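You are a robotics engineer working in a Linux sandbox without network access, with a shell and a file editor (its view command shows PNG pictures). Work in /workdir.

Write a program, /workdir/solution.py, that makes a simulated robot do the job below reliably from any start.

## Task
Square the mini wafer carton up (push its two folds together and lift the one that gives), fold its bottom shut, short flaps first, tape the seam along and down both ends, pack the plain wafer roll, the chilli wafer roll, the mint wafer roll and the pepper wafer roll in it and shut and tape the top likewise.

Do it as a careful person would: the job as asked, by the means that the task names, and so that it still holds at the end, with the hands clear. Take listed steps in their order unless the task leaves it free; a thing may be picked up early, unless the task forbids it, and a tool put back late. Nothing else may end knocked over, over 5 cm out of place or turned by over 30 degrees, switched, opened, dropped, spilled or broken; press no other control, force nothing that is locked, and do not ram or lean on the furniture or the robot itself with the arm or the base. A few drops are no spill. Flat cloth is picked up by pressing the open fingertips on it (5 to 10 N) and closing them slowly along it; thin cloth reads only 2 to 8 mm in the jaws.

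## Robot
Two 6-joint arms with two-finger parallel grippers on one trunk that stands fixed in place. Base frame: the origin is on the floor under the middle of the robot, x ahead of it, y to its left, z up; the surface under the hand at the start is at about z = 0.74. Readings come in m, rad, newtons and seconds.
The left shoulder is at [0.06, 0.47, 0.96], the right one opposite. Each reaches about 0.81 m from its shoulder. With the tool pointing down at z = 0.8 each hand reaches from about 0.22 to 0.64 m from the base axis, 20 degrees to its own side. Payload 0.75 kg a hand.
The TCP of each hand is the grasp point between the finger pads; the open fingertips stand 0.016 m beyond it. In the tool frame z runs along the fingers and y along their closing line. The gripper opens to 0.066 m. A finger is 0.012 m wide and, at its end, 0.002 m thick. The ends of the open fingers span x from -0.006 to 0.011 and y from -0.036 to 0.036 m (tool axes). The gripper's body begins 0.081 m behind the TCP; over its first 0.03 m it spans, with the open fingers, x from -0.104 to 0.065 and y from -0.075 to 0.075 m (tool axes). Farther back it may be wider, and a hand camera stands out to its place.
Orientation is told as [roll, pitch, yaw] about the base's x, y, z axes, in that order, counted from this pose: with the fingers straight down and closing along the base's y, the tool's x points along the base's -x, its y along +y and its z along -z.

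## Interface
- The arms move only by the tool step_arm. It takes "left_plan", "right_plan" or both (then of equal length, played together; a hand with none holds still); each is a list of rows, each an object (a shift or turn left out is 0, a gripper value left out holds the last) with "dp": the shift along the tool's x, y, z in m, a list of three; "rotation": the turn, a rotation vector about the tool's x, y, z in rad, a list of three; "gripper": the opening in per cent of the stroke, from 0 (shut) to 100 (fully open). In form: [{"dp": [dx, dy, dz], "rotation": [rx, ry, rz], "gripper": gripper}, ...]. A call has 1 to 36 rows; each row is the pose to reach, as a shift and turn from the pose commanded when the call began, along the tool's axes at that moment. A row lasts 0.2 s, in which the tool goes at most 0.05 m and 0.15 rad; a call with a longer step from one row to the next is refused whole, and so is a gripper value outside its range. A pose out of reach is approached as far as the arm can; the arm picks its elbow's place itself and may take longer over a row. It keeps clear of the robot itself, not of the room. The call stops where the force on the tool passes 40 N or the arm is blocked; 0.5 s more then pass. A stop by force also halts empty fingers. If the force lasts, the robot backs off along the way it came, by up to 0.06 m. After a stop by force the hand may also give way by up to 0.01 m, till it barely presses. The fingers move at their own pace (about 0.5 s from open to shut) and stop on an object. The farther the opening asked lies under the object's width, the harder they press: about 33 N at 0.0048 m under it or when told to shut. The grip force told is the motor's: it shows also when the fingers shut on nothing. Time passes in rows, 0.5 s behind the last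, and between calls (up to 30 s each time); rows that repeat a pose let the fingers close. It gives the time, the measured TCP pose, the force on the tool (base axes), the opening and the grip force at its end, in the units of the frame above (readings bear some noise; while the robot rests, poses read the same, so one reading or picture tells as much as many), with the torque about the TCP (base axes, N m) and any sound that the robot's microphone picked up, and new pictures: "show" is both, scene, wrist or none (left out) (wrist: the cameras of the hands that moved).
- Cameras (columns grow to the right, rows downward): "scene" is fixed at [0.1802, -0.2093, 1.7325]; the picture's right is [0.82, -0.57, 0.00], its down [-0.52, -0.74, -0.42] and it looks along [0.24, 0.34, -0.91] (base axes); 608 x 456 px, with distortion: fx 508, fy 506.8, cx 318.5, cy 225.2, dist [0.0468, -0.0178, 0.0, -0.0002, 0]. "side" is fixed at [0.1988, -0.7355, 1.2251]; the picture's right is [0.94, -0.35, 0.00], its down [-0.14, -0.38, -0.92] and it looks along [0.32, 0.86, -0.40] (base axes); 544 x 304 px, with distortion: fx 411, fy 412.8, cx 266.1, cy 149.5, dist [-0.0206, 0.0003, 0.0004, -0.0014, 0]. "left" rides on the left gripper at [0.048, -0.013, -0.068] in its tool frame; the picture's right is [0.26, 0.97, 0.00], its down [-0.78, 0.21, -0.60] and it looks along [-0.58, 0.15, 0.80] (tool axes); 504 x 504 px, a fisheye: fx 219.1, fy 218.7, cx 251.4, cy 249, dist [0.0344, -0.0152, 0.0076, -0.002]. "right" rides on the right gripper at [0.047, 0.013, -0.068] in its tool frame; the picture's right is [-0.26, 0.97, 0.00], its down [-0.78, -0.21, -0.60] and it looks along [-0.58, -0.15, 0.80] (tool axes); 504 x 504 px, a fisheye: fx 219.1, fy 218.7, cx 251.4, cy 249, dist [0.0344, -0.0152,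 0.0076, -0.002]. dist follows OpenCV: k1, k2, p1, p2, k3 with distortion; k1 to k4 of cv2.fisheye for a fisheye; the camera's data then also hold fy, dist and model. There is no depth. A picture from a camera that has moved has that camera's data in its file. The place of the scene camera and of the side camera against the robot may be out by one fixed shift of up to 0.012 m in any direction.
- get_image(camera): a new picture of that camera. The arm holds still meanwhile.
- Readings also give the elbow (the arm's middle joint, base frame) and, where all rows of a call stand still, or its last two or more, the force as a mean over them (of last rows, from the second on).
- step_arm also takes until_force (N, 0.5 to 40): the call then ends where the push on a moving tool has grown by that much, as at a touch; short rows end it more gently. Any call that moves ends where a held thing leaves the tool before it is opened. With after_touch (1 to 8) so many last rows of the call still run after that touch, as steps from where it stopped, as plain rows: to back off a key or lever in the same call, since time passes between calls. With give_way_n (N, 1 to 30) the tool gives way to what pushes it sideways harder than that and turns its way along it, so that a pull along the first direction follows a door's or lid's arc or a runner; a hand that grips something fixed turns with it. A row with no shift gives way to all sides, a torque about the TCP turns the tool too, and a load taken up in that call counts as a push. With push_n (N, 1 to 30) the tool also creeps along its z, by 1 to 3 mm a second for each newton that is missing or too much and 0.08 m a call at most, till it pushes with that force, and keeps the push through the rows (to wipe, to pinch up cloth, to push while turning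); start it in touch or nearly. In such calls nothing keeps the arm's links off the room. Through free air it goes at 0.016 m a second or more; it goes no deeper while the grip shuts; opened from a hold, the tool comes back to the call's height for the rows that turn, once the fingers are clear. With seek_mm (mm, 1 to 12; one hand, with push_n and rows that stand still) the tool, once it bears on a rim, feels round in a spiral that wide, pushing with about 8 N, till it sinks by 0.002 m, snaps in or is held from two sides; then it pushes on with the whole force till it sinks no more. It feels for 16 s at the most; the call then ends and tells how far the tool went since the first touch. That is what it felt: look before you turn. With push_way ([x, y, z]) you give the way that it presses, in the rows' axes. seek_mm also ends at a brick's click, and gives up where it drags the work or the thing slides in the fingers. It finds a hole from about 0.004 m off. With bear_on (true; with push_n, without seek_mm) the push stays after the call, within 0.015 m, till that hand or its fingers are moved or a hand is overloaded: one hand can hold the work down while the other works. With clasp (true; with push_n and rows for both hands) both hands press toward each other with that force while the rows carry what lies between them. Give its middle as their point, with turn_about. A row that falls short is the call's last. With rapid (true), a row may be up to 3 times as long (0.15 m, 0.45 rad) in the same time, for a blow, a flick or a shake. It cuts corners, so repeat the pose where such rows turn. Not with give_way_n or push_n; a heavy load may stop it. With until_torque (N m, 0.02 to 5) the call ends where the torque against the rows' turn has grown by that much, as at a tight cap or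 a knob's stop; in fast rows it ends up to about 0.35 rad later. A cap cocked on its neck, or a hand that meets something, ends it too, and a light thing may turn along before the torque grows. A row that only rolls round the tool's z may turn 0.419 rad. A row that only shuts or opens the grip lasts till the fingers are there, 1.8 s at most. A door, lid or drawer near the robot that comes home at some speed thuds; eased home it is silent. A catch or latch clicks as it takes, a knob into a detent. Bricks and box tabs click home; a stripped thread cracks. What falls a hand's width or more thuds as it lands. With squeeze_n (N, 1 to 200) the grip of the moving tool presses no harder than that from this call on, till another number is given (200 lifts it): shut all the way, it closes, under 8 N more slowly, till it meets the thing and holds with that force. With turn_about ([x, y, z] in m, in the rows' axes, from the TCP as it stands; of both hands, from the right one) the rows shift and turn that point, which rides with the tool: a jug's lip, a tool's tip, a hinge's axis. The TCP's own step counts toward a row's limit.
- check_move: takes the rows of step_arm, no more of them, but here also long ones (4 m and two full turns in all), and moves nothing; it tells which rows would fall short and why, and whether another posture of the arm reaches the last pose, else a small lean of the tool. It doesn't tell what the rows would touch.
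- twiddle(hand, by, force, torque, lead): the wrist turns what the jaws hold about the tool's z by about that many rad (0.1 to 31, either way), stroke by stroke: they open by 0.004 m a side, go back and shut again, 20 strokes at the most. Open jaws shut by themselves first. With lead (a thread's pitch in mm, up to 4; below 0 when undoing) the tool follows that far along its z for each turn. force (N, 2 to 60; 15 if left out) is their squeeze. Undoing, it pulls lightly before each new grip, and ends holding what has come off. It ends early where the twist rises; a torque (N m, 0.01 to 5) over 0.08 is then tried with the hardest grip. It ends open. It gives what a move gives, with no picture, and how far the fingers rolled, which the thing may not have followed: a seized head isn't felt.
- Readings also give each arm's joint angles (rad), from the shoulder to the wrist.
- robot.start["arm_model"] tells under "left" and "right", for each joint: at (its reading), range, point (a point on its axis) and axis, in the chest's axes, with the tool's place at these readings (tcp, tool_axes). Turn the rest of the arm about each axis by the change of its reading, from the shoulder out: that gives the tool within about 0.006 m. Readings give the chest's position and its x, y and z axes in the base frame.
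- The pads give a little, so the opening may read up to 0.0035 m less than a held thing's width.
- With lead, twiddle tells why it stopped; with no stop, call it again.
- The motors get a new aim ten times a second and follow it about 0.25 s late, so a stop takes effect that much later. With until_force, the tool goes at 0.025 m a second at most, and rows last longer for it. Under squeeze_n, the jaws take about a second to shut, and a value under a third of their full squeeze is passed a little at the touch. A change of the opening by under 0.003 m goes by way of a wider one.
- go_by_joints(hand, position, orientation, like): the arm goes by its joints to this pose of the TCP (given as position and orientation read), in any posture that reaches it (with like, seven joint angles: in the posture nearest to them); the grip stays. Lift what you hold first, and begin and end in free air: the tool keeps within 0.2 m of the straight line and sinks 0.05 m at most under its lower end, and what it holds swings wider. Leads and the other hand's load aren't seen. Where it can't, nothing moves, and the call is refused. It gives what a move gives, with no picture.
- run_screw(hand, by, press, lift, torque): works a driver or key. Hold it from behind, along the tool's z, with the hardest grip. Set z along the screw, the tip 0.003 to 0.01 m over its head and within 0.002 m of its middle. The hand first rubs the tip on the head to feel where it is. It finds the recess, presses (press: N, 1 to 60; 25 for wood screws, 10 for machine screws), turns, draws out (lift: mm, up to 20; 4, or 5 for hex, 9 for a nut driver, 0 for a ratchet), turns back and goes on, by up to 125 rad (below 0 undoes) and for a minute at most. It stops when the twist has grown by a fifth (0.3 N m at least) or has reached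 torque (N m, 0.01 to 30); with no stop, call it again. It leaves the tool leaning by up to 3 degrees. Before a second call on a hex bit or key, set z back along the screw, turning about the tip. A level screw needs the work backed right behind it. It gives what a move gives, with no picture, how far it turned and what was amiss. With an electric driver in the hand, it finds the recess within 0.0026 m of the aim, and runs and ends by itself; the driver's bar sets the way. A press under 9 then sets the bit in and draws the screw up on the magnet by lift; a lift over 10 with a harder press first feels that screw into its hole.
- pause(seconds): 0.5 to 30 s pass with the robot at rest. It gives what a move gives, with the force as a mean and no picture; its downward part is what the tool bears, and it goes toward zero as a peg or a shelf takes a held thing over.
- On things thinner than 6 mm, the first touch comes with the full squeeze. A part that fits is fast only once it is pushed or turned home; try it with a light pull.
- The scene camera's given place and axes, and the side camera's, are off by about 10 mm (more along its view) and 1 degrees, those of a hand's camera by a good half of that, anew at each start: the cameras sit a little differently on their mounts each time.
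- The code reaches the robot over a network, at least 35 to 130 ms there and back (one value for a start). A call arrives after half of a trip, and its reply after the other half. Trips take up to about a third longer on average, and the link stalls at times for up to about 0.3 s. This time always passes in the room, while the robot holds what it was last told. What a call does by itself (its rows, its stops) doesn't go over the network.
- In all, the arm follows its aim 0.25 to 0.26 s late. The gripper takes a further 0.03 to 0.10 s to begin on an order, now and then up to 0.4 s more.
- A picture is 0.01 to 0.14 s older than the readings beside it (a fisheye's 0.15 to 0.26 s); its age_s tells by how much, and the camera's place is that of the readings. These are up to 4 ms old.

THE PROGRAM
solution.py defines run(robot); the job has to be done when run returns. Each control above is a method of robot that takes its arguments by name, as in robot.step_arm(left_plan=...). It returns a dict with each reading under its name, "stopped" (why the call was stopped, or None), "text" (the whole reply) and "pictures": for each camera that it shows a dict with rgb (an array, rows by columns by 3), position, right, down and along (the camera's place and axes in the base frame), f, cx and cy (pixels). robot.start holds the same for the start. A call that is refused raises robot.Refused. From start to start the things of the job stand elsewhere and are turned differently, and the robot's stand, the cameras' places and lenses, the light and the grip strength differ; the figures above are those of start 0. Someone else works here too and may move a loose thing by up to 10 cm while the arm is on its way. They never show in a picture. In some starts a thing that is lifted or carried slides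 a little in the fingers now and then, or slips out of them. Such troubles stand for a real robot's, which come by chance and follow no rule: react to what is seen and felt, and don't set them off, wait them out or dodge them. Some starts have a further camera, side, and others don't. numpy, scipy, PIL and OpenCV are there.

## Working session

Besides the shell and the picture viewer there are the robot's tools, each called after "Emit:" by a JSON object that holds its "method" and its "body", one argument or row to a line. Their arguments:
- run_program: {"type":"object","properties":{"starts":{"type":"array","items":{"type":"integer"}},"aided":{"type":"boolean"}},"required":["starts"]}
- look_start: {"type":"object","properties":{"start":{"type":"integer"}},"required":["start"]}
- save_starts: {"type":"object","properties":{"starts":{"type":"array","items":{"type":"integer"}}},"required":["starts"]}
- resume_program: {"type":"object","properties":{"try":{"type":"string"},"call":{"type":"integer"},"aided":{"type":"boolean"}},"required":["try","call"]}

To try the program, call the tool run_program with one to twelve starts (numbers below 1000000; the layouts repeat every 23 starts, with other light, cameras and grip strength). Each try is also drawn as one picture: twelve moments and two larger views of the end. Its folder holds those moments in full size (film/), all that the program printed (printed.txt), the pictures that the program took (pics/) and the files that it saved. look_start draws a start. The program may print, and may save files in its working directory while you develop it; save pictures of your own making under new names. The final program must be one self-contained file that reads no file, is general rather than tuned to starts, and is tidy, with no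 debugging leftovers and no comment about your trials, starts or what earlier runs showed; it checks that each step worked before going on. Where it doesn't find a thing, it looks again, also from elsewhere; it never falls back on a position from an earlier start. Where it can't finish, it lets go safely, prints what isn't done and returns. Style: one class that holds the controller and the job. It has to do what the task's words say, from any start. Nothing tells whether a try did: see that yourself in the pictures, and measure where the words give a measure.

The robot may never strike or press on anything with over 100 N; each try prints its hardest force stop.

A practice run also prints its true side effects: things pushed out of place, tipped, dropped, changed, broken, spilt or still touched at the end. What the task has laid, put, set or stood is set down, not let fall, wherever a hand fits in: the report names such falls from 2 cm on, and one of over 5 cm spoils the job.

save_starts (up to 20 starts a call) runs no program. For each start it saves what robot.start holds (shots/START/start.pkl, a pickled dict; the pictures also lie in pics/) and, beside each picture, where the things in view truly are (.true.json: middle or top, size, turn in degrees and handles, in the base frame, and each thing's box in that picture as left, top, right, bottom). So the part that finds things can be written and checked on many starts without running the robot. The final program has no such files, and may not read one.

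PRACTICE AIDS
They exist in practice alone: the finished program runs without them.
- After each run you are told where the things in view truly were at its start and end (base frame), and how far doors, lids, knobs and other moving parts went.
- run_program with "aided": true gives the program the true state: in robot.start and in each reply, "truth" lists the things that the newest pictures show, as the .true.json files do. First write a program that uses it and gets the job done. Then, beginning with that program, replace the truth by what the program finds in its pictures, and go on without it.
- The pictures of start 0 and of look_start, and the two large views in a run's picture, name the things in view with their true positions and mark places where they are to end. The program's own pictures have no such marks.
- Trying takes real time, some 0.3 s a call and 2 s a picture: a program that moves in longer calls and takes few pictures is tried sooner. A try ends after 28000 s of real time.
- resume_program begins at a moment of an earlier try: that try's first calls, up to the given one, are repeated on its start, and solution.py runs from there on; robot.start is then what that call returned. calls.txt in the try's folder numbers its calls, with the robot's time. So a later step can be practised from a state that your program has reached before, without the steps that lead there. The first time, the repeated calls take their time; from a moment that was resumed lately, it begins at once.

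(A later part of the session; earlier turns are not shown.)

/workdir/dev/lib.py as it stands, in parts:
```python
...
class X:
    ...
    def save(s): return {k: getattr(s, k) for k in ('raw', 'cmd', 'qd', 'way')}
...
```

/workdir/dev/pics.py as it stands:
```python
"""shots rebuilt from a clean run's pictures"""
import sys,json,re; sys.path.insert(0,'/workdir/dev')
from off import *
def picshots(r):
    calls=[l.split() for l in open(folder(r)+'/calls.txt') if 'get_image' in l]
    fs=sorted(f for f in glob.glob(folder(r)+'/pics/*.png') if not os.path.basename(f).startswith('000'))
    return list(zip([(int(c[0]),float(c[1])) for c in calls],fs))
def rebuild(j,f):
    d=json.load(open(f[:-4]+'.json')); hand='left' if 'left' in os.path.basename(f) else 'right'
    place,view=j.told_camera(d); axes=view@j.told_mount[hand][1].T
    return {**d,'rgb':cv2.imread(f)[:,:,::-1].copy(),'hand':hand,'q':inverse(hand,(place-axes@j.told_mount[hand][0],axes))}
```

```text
truly, at the start (base frame, m): mini wafer carton middle [0.365, 0.032, 0.742], turned -90.0 degrees; plain wafer roll middle [0.25, 0.27, 0.765], turned -88.0 degrees; mini wafer carton inside top [0.33, 0.032, 0.816], turned -90.0 degrees; chilli wafer roll middle [0.336, 0.262, 0.765], turned -93.0 degrees; mint wafer roll middle [0.422, 0.27, 0.765], turned -89.0 degrees; pepper wafer roll middle [0.508, 0.262, 0.765], turned -92.0 degrees; mini wafer carton front bottom flap middle [0.287, 0.032, 0.742], turned to 0.0 degrees (shut 90.0, open 0.0); mini wafer carton left bottom flap middle [0.291, 0.08, 0.748], turned to 0.0 degrees (shut 90.0, open 0.0); mini wafer carton left wall middle [0.365, 0.08, 0.748], turned to 2.0 degrees (shut 90.0, open 0.0); mini wafer carton back bottom flap middle [0.287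, -0.112, 0.751], turned to 0.0 degrees (shut 90.0, open 0.0); mini wafer carton back wall middle [0.365, -0.112, 0.751], turned to 178.0 degrees (shut 90.0, open 0.0); mini wafer carton front top flap middle [0.443, 0.032, 0.742], turned to 0.0 degrees (shut 90.0, open 0.0); mini wafer carton left top flap middle [0.439, 0.08, 0.748], turned to 0.0 degrees (shut 90.0, open 0.0); mini wafer carton right bottom flap middle [0.291, -0.16, 0.744], turned to -0.0 degrees (shut 90.0, open 0.0); mini wafer carton right wall middle [0.365, -0.16, 0.744], turned to 2.0 degrees (shut 90.0, open 0.0); mini wafer carton back top flap middle [0.443, -0.112, 0.751], turned to 0.0 degrees (shut 90.0, open 0.0)
truly, at the end (base frame, m): mini wafer carton middle [0.455, -0.039, 0.782], turned -89.0 degrees; plain wafer roll middle [0.377, 0.052, 0.772], turned -176.0 degrees; mini wafer carton inside top [0.381, -0.04, 0.748], turned -89.0 degrees; chilli wafer roll middle [0.385, -0.136, 0.772], turned -178.0 degrees; mint wafer roll middle [0.382, -0.007, 0.769], turned -178.0 degrees; pepper wafer roll middle [0.381, -0.071, 0.769], turned -178.0 degrees; red tape gun middle [0.396, -0.382, 0.769], turned 6.0 degrees; mini wafer carton right wall middle [0.382, -0.164, 0.782], turned to 88.4 degrees (shut 90.0, open 0.0); mini wafer carton right top flap middle [0.381, -0.127, 0.819], turned to 89.9 degrees (shut 90.0, open 0.0); mini wafer carton right bottom flap middle [0.381, -0.127, 0.745], turned to 89.7 degrees (shut 90.0, open 0.0); mini wafer carton left wall middle [0.379, 0.08, 0.782], turned to 88.4 degrees (shut 90.0, open 0.0); mini wafer carton back top flap middle [0.343, -0.044, 0.823], turned to 89.9 degrees (shut 90.0, open 0.0); mini wafer carton left top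 flap middle [0.381, 0.043, 0.819], turned to 89.9 degrees (shut 90.0, open 0.0)
truly, parts that move: mini wafer carton front bottom flap turns from 90 (shut) to 0 (open) degrees: 0 at the start, 0 to 90.3 on the way, 90 at the end; mini wafer carton left bottom flap turns from 90 (shut) to 0 (open) degrees: 0 at the start, 0 to 107.2 on the way, 89.7 at the end; mini wafer carton left wall turns from 90 (shut) to 0 (open) degrees: 2 at the start, 2 to 135 on the way, 88.4 at the end; mini wafer carton back bottom flap turns from 90 (shut) to 0 (open) degrees: 0 at the start, 0 to 90.3 on the way, 90 at the end; mini wafer carton back wall turns from 90 (shut) to 0 (open) degrees: 178 at the start, 45 to 178 on the way, 91.6 at the end; mini wafer carton front top flap turns from 90 (shut) to 0 (open) degrees: 0 at the start, -1.4 to 90.3 on the way, 90.3 at the end; mini wafer carton left top flap turns from 90 (shut) to 0 (open) degrees: 0 at the start, 0 to 107 on the way, 89.9 at the end; mini wafer carton right bottom flap turns from 90 (shut) to 0 (open) degrees: -0 at the start, -0 to 106.3 on the way, 89.7 at the end
The carton is packed and taped.

start 265: the program ran to its end; ended at 951 s after 450 calls; force stops 0; side effects: none; picture: runs/141_start265/film.png
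truly, at the start (base frame, m): mini wafer carton middle [0.365, 0.032, 0.742], turned -90.0 degrees; plain wafer roll middle [0.25, 0.27, 0.765], turned -88.0 degrees; mini wafer carton inside top [0.33, 0.032, 0.816], turned -90.0 degrees; chilli wafer roll middle [0.336, 0.262, 0.765], turned -93.0 degrees; mint wafer roll middle [0.422, 0.27, 0.765], turned -89.0 degrees; pepper wafer roll middle [0.508, 0.262, 0.765], turned -92.0 degrees; mini wafer carton front bottom flap middle [0.287, 0.032, 0.742], turned to 0.0 degrees (shut 90.0, open 0.0); mini wafer carton left bottom flap middle [0.291, 0.08, 0.748], turned to 0.0 degrees (shut 90.0, open 0.0); mini wafer carton back bottom flap middle [0.287, -0.112, 0.751], turned to 0.0 degrees (shut 90.0, open 0.0); mini wafer carton left wall middle [0.365, 0.08, 0.748], turned to 2.0 degrees (shut 90.0, open 0.0); mini wafer carton back wall middle [0.365, -0.112, 0.751], turned to 178.0 degrees (shut 90.0, open 0.0); mini wafer carton front top flap middle [0.443, 0.032, 0.742], turned to 0.0 degrees (shut 90.0, open 0.0); mini wafer carton right bottom flap middle [0.291, -0.16, 0.744], turned to -0.0 degrees (shut 90.0, open 0.0); mini wafer carton left top flap middle [0.439, 0.08, 0.748], turned to 0.0 degrees (shut 90.0, open 0.0); mini wafer carton right wall middle [0.365, -0.16, 0.744], turned to 2.0 degrees (shut 90.0, open 0.0); mini wafer carton back top flap middle [0.443, -0.112, 0.751], turned to 0.0 degrees (shut 90.0, open 0.0)
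truly, at the end (base frame, m): mini wafer carton middle [0.455, -0.035, 0.782], turned -89.0 degrees; plain wafer roll middle [0.381, 0.053, 0.772], turned -177.0 degrees; mini wafer carton inside top [0.381, -0.037, 0.748], turned -89.0 degrees; chilli wafer roll middle [0.389, -0.133, 0.772], turned -177.0 degrees; mint wafer roll middle [0.378, -0.007, 0.769], turned -176.0 degrees; pepper wafer roll middle [0.381, -0.068, 0.769], turned -178.0 degrees; red tape gun middle [0.399, -0.388, 0.769], turned -1.0 degrees; mini wafer carton right wall middle [0.384, -0.16, 0.782], turned to 88.5 degrees (shut 90.0, open 0.0); mini wafer carton right top flap middle [0.383, -0.123, 0.819], turned to 89.9 degrees (shut 90.0, open 0.0); mini wafer carton right bottom flap middle [0.382, -0.123, 0.745], turned to 89.7 degrees (shut 90.0, open 0.0); mini wafer carton left wall middle [0.378, 0.083, 0.782], turned to 88.5 degrees (shut 90.0, open 0.0); mini wafer carton back top flap middle [0.344, -0.041, 0.823], turned to 90.0 degrees (shut 90.0, open 0.0); mini wafer carton left top flap middle [0.38, 0.047, 0.819], turned to 89.9 degrees (shut 90.0, open 0.0)
truly, parts that move: mini wafer carton front bottom flap turns from 90 (shut) to 0 (open) degrees: 0 at the start, 0 to 90.3 on the way, 90 at the end; mini wafer carton left bottom flap turns from 90 (shut) to 0 (open) degrees: 0 at the start, 0 to 107.2 on the way, 89.7 at the end; mini wafer carton back bottom flap turns from 90 (shut) to 0 (open) degrees: 0 at the start, 0 to 90.3 on the way, 90 at the end; mini wafer carton left wall turns from 90 (shut) to 0 (open) degrees: 2 at the start, 2 to 135 on the way, 88.5 at the end; mini wafer carton back wall turns from 90 (shut) to 0 (open) degrees: 178 at the start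, 45 to 178 on the way, 91.5 at the end; mini wafer carton front top flap turns from 90 (shut) to 0 (open) degrees: 0 at the start, -2.2 to 90.3 on the way, 90.3 at the end; mini wafer carton right bottom flap turns from 90 (shut) to 0 (open) degrees: -0 at the start, -0 to 106 on the way, 89.7 at the end; mini wafer carton left top flap turns from 90 (shut) to 0 (open) degrees: 0 at the start, 0 to 107.1 on the way, 89.9 at the end
Trouble while trying to pack the mint roll: stopped in row 8 (left hand): the held thing left the tool; the commanded pose is now the measured one.
The carton is packed and taped.

start 268: the program ran to its end; ended at 929 s after 458 calls; force stops 0; side effects: none; picture: runs/141_start268/film.png
truly, at the start (base frame, m): mini wafer carton middle [0.365, 0.032, 0.742], turned -90.0 degrees; plain wafer roll middle [0.25, 0.27, 0.765], turned -88.0 degrees; mini wafer carton inside top [0.33, 0.032, 0.816], turned -90.0 degrees; chilli wafer roll middle [0.336, 0.262, 0.765], turned -93.0 degrees; mint wafer roll middle [0.422, 0.27, 0.765], turned -89.0 degrees; pepper wafer roll middle [0.508, 0.262, 0.765], turned -92.0 degrees; mini wafer carton front bottom flap middle [0.287, 0.032, 0.742], turned to 0.0 degrees (shut 90.0, open 0.0); mini wafer carton left bottom flap middle [0.291, 0.08, 0.748], turned to 0.0 degrees (shut 90.0, open 0.0); mini wafer carton back bottom flap middle [0.287, -0.112, 0.751], turned to 0.0 degrees (shut 90.0, open 0.0); mini wafer carton left wall middle [0.365, 0.08, 0.748], turned to 2.0 degrees (shut 90.0, open 0.0); mini wafer carton back wall middle [0.365, -0.112, 0.751], turned to 178.0 degrees (shut 90.0, open 0.0); mini wafer carton front top flap middle [0.443,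 0.032, 0.742], turned to 0.0 degrees (shut 90.0, open 0.0); mini wafer carton left top flap middle [0.439, 0.08, 0.748], turned to 0.0 degrees (shut 90.0, open 0.0); mini wafer carton back top flap middle [0.443, -0.112, 0.751], turned to 0.0 degrees (shut 90.0, open 0.0); red tape gun middle [0.384, -0.376, 0.769], turned 10.0 degrees
truly, at the end (base frame, m): mini wafer carton middle [0.455, -0.037, 0.782], turned -88.0 degrees; plain wafer roll middle [0.379, 0.055, 0.772], turned -177.0 degrees; mini wafer carton inside top [0.381, -0.04, 0.748], turned -88.0 degrees; chilli wafer roll middle [0.39, -0.135, 0.772], turned -178.0 degrees; mint wafer roll middle [0.377, -0.005, 0.769], turned -178.0 degrees; pepper wafer roll middle [0.38, -0.07, 0.769], turned -177.0 degrees; red tape gun middle [0.392, -0.381, 0.769], turned 6.0 degrees; mini wafer carton right wall middle [0.385, -0.162, 0.782], turned to 89.7 degrees (shut 90.0, open 0.0); mini wafer carton right top flap middle [0.384, -0.125, 0.819], turned to 89.9 degrees (shut 90.0, open 0.0); mini wafer carton left wall middle [0.377, 0.082, 0.782], turned to 89.7 degrees (shut 90.0, open 0.0); mini wafer carton left top flap middle [0.378, 0.045, 0.819], turned to 89.9 degrees (shut 90.0, open 0.0); mini wafer carton back top flap middle [0.344, -0.041, 0.823], turned to 90.0 degrees (shut 90.0, open 0.0)
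truly, parts that move: mini wafer carton front bottom flap turns from 90 (shut) to 0 (open) degrees: 0 at the start, 0 to 90.3 on the way, 90 at the end; mini wafer carton left bottom flap turns from 90 (shut) to 0 (open) degrees: 0 at the start, 0 to 106.7 on the way, 89.7 at the end; mini wafer carton back bottom flap turns from 90 (shut) to 0 (open) degrees: 0 at the start, 0 to 90.3 on the way, 90 at the end; mini wafer carton left wall turns from 90 (shut) to 0 (open) degrees: 2 at the start, 2 to 135 on the way, 89.7 at the end; mini wafer carton back wall turns from 90 (shut) to 0 (open) degrees: 178 at the start, 45 to 178 on the way, 90.3 at the end; mini wafer carton front top flap turns from 90 (shut) to 0 (open) degrees: 0 at the start, -1.4 to 90.3 on the way, 90.3 at the end; mini wafer carton left top flap turns from 90 (shut) to 0 (open) degrees: 0 at the start, 0 to 107 on the way, 89.9 at the end; mini wafer carton back top flap turns from 90 (shut) to 0 (open) degrees: 0 at the start, -1.4 to 90.3 on the way, 90 at the end
Trouble while trying to fold the long top flaps: stopped in row 14 (right hand): the held thing left the tool; the commanded pose is now the measured one.
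The carton is packed and taped.

start 271: the program ran to its end; ended at 896 s after 441 calls; force stops 0; side effects: none; picture: runs/141_start271/film.png
truly, at the start (base frame, m): mini wafer carton middle [0.365, 0.032, 0.742], turned -90.0 degrees; plain wafer roll middle [0.25, 0.27, 0.765], turned -88.0 degrees; mini wafer carton inside top [0.33, 0.032, 0.816], turned -90.0 degrees; chilli wafer roll middle [0.336, 0.262, 0.765], turned -93.0 degrees; mint wafer roll middle [0.422, 0.27, 0.765], turned -89.0 degrees; pepper wafer roll middle [0.508, 0.262, 0.765], turned -92.0 degrees; mini wafer carton front bottom flap middle [0.287, 0.032, 0.742], turned to 0.0 degrees (shut 90.0, open 0.0); mini wafer carton left bottom flap middle [0.291, 0.08, 0.748], turned to 0.0 degrees (shut 90.0, open 0.0); mini wafer carton left wall middle [0.365, 0.08, 0.748], turned to 2.0 degrees (shut 90.0, open 0.0); mini wafer carton back bottom flap middle [0.287, -0.112, 0.751], turned to 0.0 degrees (shut 90.0, open 0.0); mini wafer carton back wall middle [0.365, -0.112, 0.751], turned to 178.0 degrees (shut 90.0, open 0.0); mini wafer carton left top flap middle [0.439, 0.08, 0.748], turned to 0.0 degrees (shut 90.0, open 0.0); mini wafer carton front top flap middle [0.443, 0.032, 0.742], turned to 0.0 degrees (shut 90.0, open 0.0); mini wafer carton right bottom flap middle [0.291, -0.16, 0.744], turned to -0.0 degrees (shut 90.0, open 0.0); mini wafer carton right wall middle [0.365, -0.16, 0.744], turned to 2.0 degrees (shut 90.0, open 0.0); mini wafer carton back top flap middle [0.443, -0.112, 0.751], turned to 0.0 degrees (shut 90.0, open 0.0)
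truly, at the end (base frame, m): mini wafer carton middle [0.454, -0.039, 0.782], turned -90.0 degrees; plain wafer roll middle [0.383, 0.05, 0.772], turned -177.0 degrees; mini wafer carton inside top [0.38, -0.039, 0.748], turned -90.0 degrees; chilli wafer roll middle [0.382, -0.136, 0.772], turned -178.0 degrees; mint wafer roll middle [0.383, -0.006, 0.769], turned -178.0 degrees; pepper wafer roll middle [0.381, -0.074, 0.769], turned -177.0 degrees; red tape gun middle [0.392, -0.387, 0.769], turned 1.0 degrees; mini wafer carton right wall middle [0.38, -0.163, 0.782], turned to 88.5 degrees (shut 90.0, open 0.0); mini wafer carton right top flap middle [0.379, -0.126, 0.819], turned to 89.9 degrees (shut 90.0, open 0.0); mini wafer carton right bottom flap middle [0.379, -0.126, 0.745], turned to 89.7 degrees (shut 90.0, open 0.0); mini wafer carton left wall middle [0.379, 0.081, 0.782], turned to 88.5 degrees (shut 90.0, open 0.0); mini wafer carton left top flap middle [0.38, 0.044, 0.819], turned to 89.9 degrees (shut 90.0, open 0.0); mini wafer carton back top flap middle [0.342, -0.043, 0.823], turned to 90.0 degrees (shut 90.0, open 0.0)
truly, parts that move: mini wafer carton front bottom flap turns from 90 (shut) to 0 (open) degrees: 0 at the start, 0 to 90.3 on the way, 90 at the end; mini wafer carton left bottom flap turns from 90 (shut) to 0 (open) degrees: 0 at the start, 0 to 107 on the way, 89.7 at the end; mini wafer carton left wall turns from 90 (shut) to 0 (open) degrees: 2 at the start, 2 to 135 on the way, 88.5 at the end; mini wafer carton back bottom flap turns from 90 (shut) to 0 (open) degrees: 0 at the start, 0 to 90.3 on the way, 90 at the end; mini wafer carton back wall turns from 90 (shut) to 0 (open) degrees: 178 at the start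, 45 to 178 on the way, 91.5 at the end; mini wafer carton left top flap turns from 90 (shut) to 0 (open) degrees: 0 at the start, 0 to 106.8 on the way, 89.9 at the end; mini wafer carton front top flap turns from 90 (shut) to 0 (open) degrees: 0 at the start, -1.6 to 90.3 on the way, 90.3 at the end; mini wafer carton right bottom flap turns from 90 (shut) to 0 (open) degrees: -0 at the start, -0 to 106.2 on the way, 89.7 at the end
Trouble while trying to pack the chilli roll: the chilli roll is not well between the fingers.
The carton is packed and taped.
```

```bash
cd /workdir && cmp solution.py dev/solution_141.py && cmp solution.py runs/141_start271/solution.py && OMP_NUM_THREADS=1 timeout 90 python dev/tabs2.py 141_ ; python - <<'E'
from PIL import Image, ImageDraw
import glob
S=(230,253,254,255,256,257,258,259,262,265,268,271)
o=Image.new('RGB',(4*480,3*300))
for k,s in enumerate(S):
    i=Image.open(sorted(glob.glob(f'runs/141_start{s}/film/*'))[-1]).convert('RGB').resize((480,300))
    ImageDraw.Draw(i).text((4,4),str(s),fill=(255,255,0)); o.paste(i,(k%4*480,k//4*300))
o.save('/tmp/b.png')
E
```

```text
23
```

View /tmp/a.png

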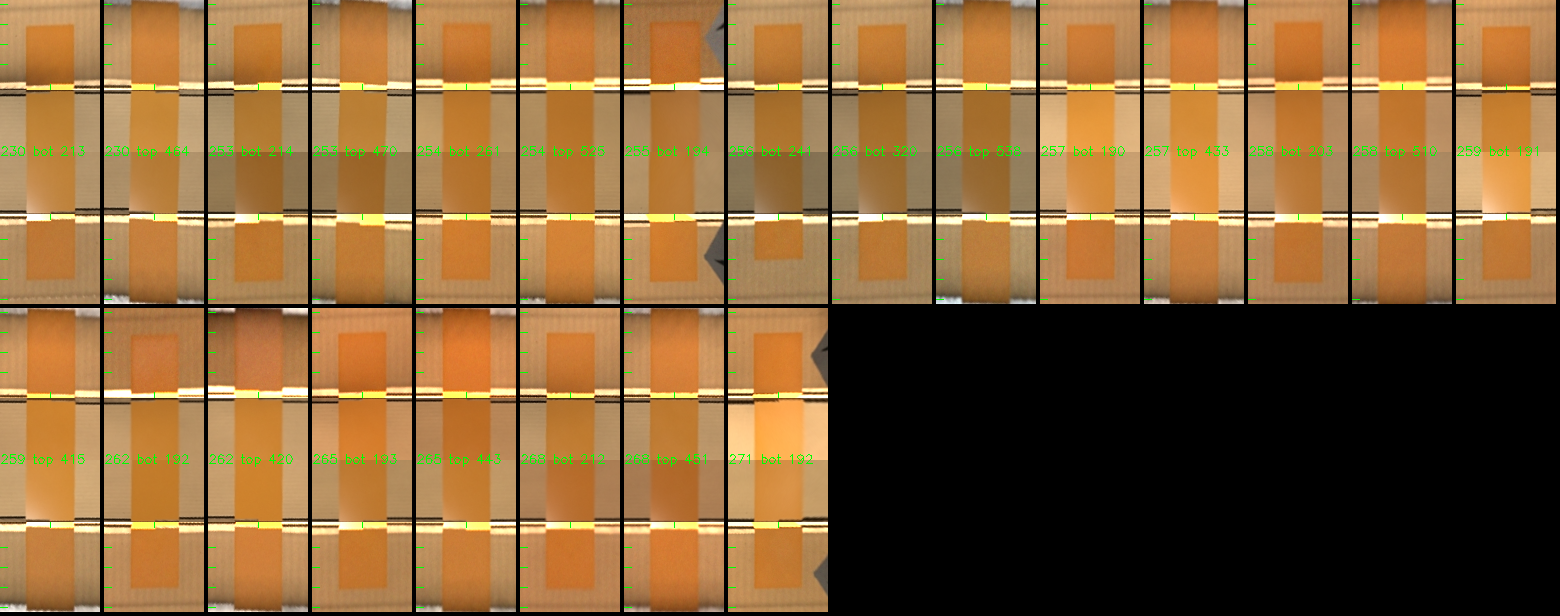

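View /tmp/b.png

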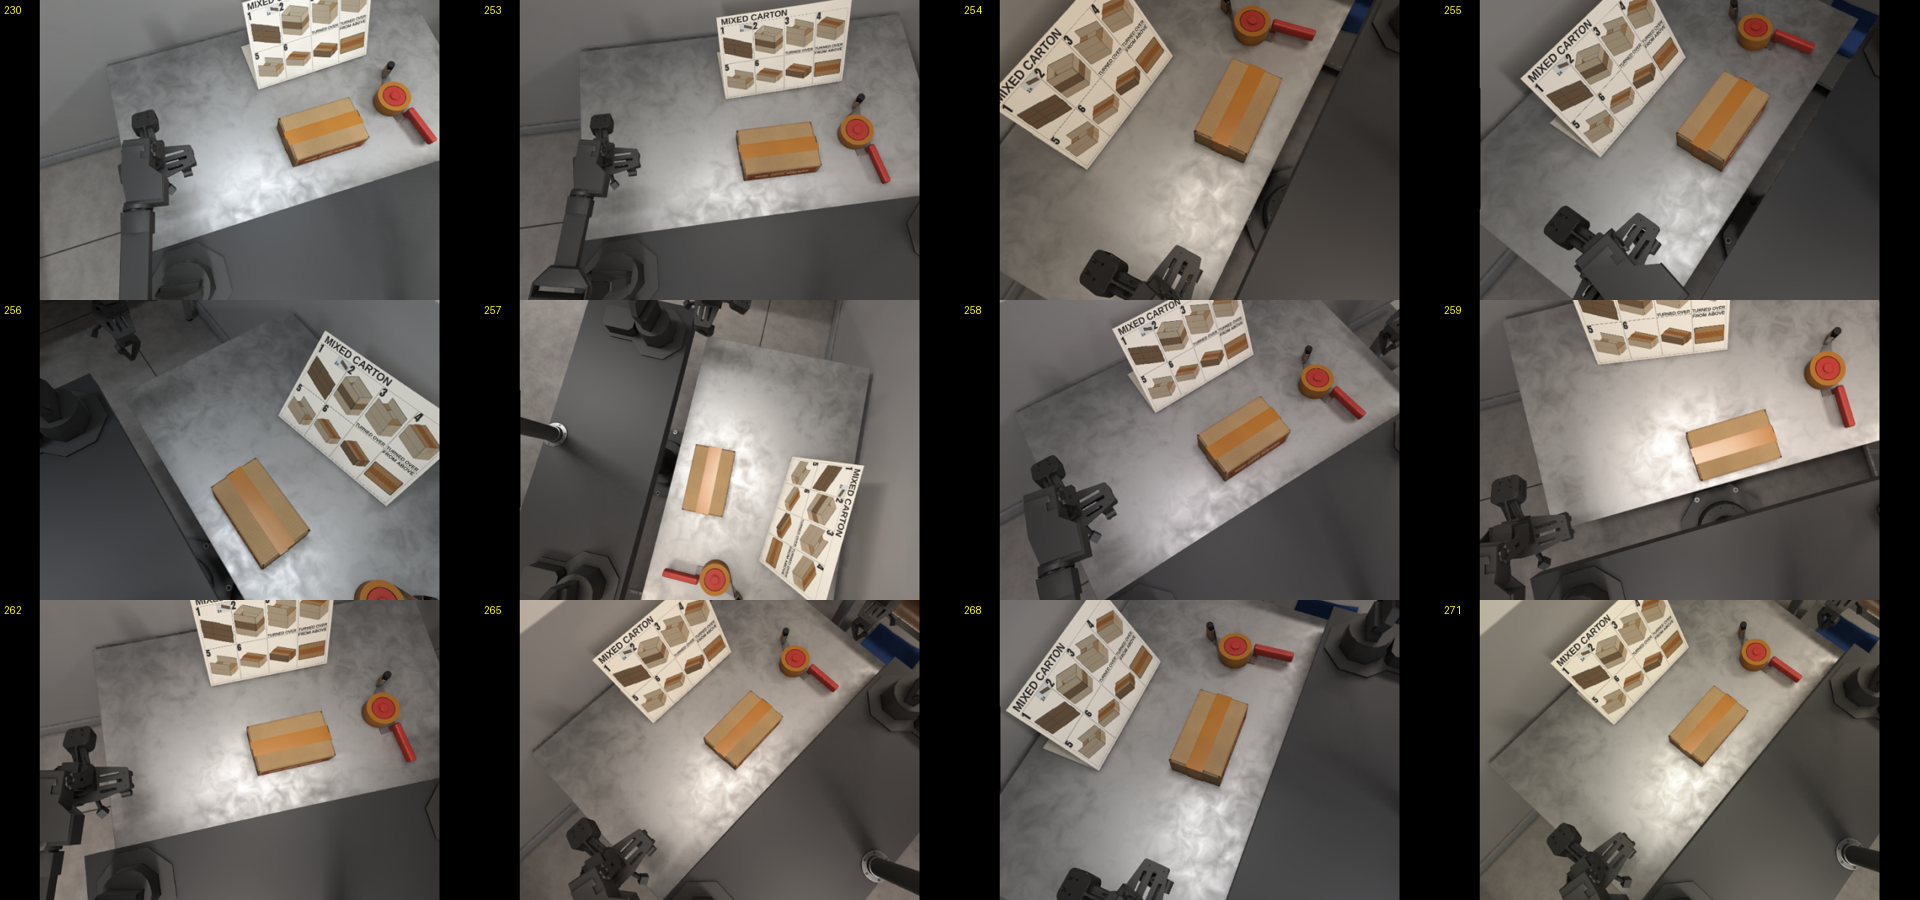

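View /workdir/runs/141_start258/film.png

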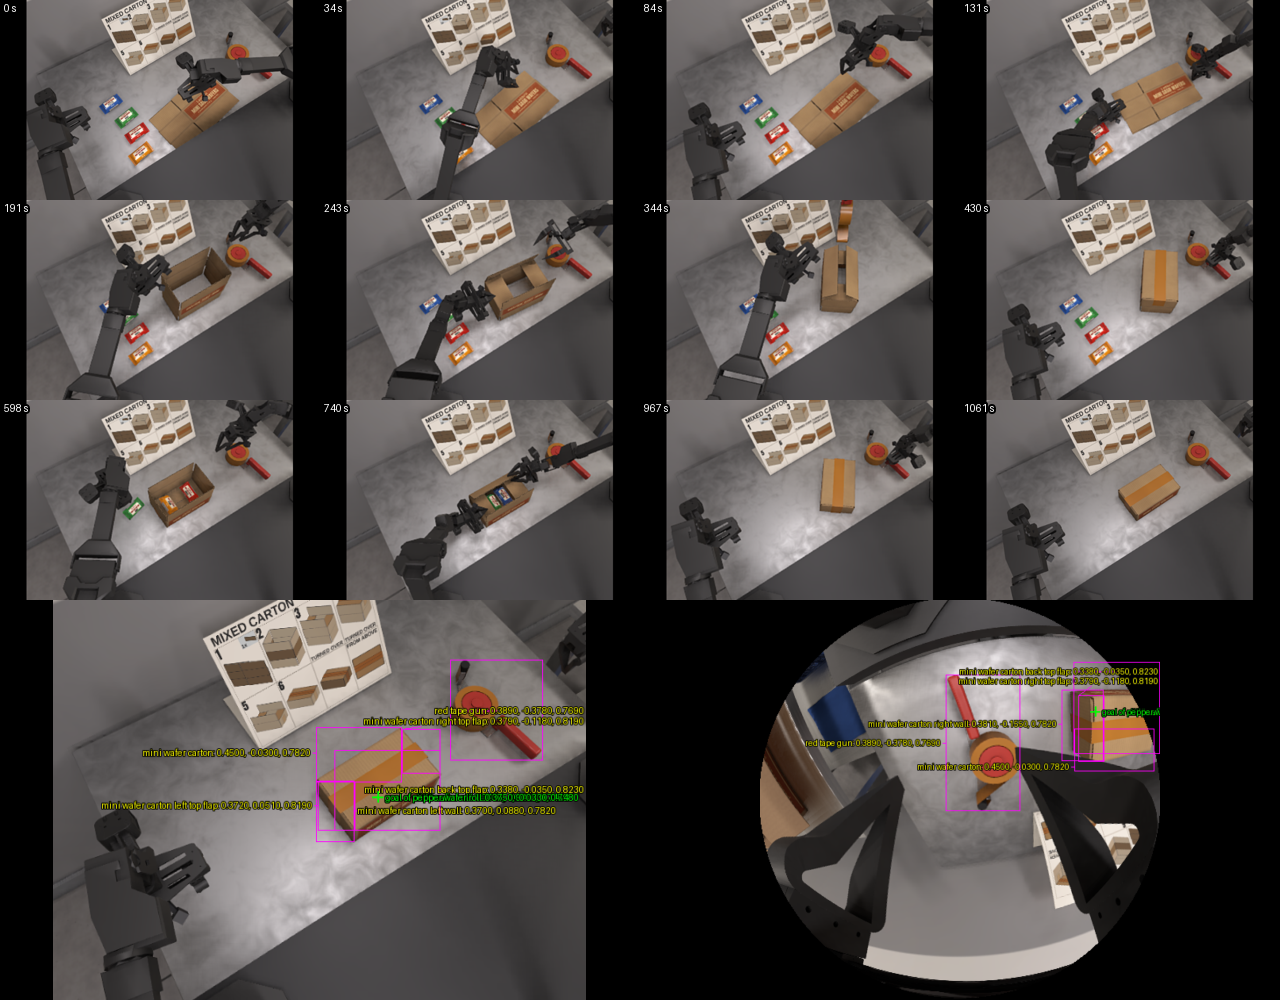

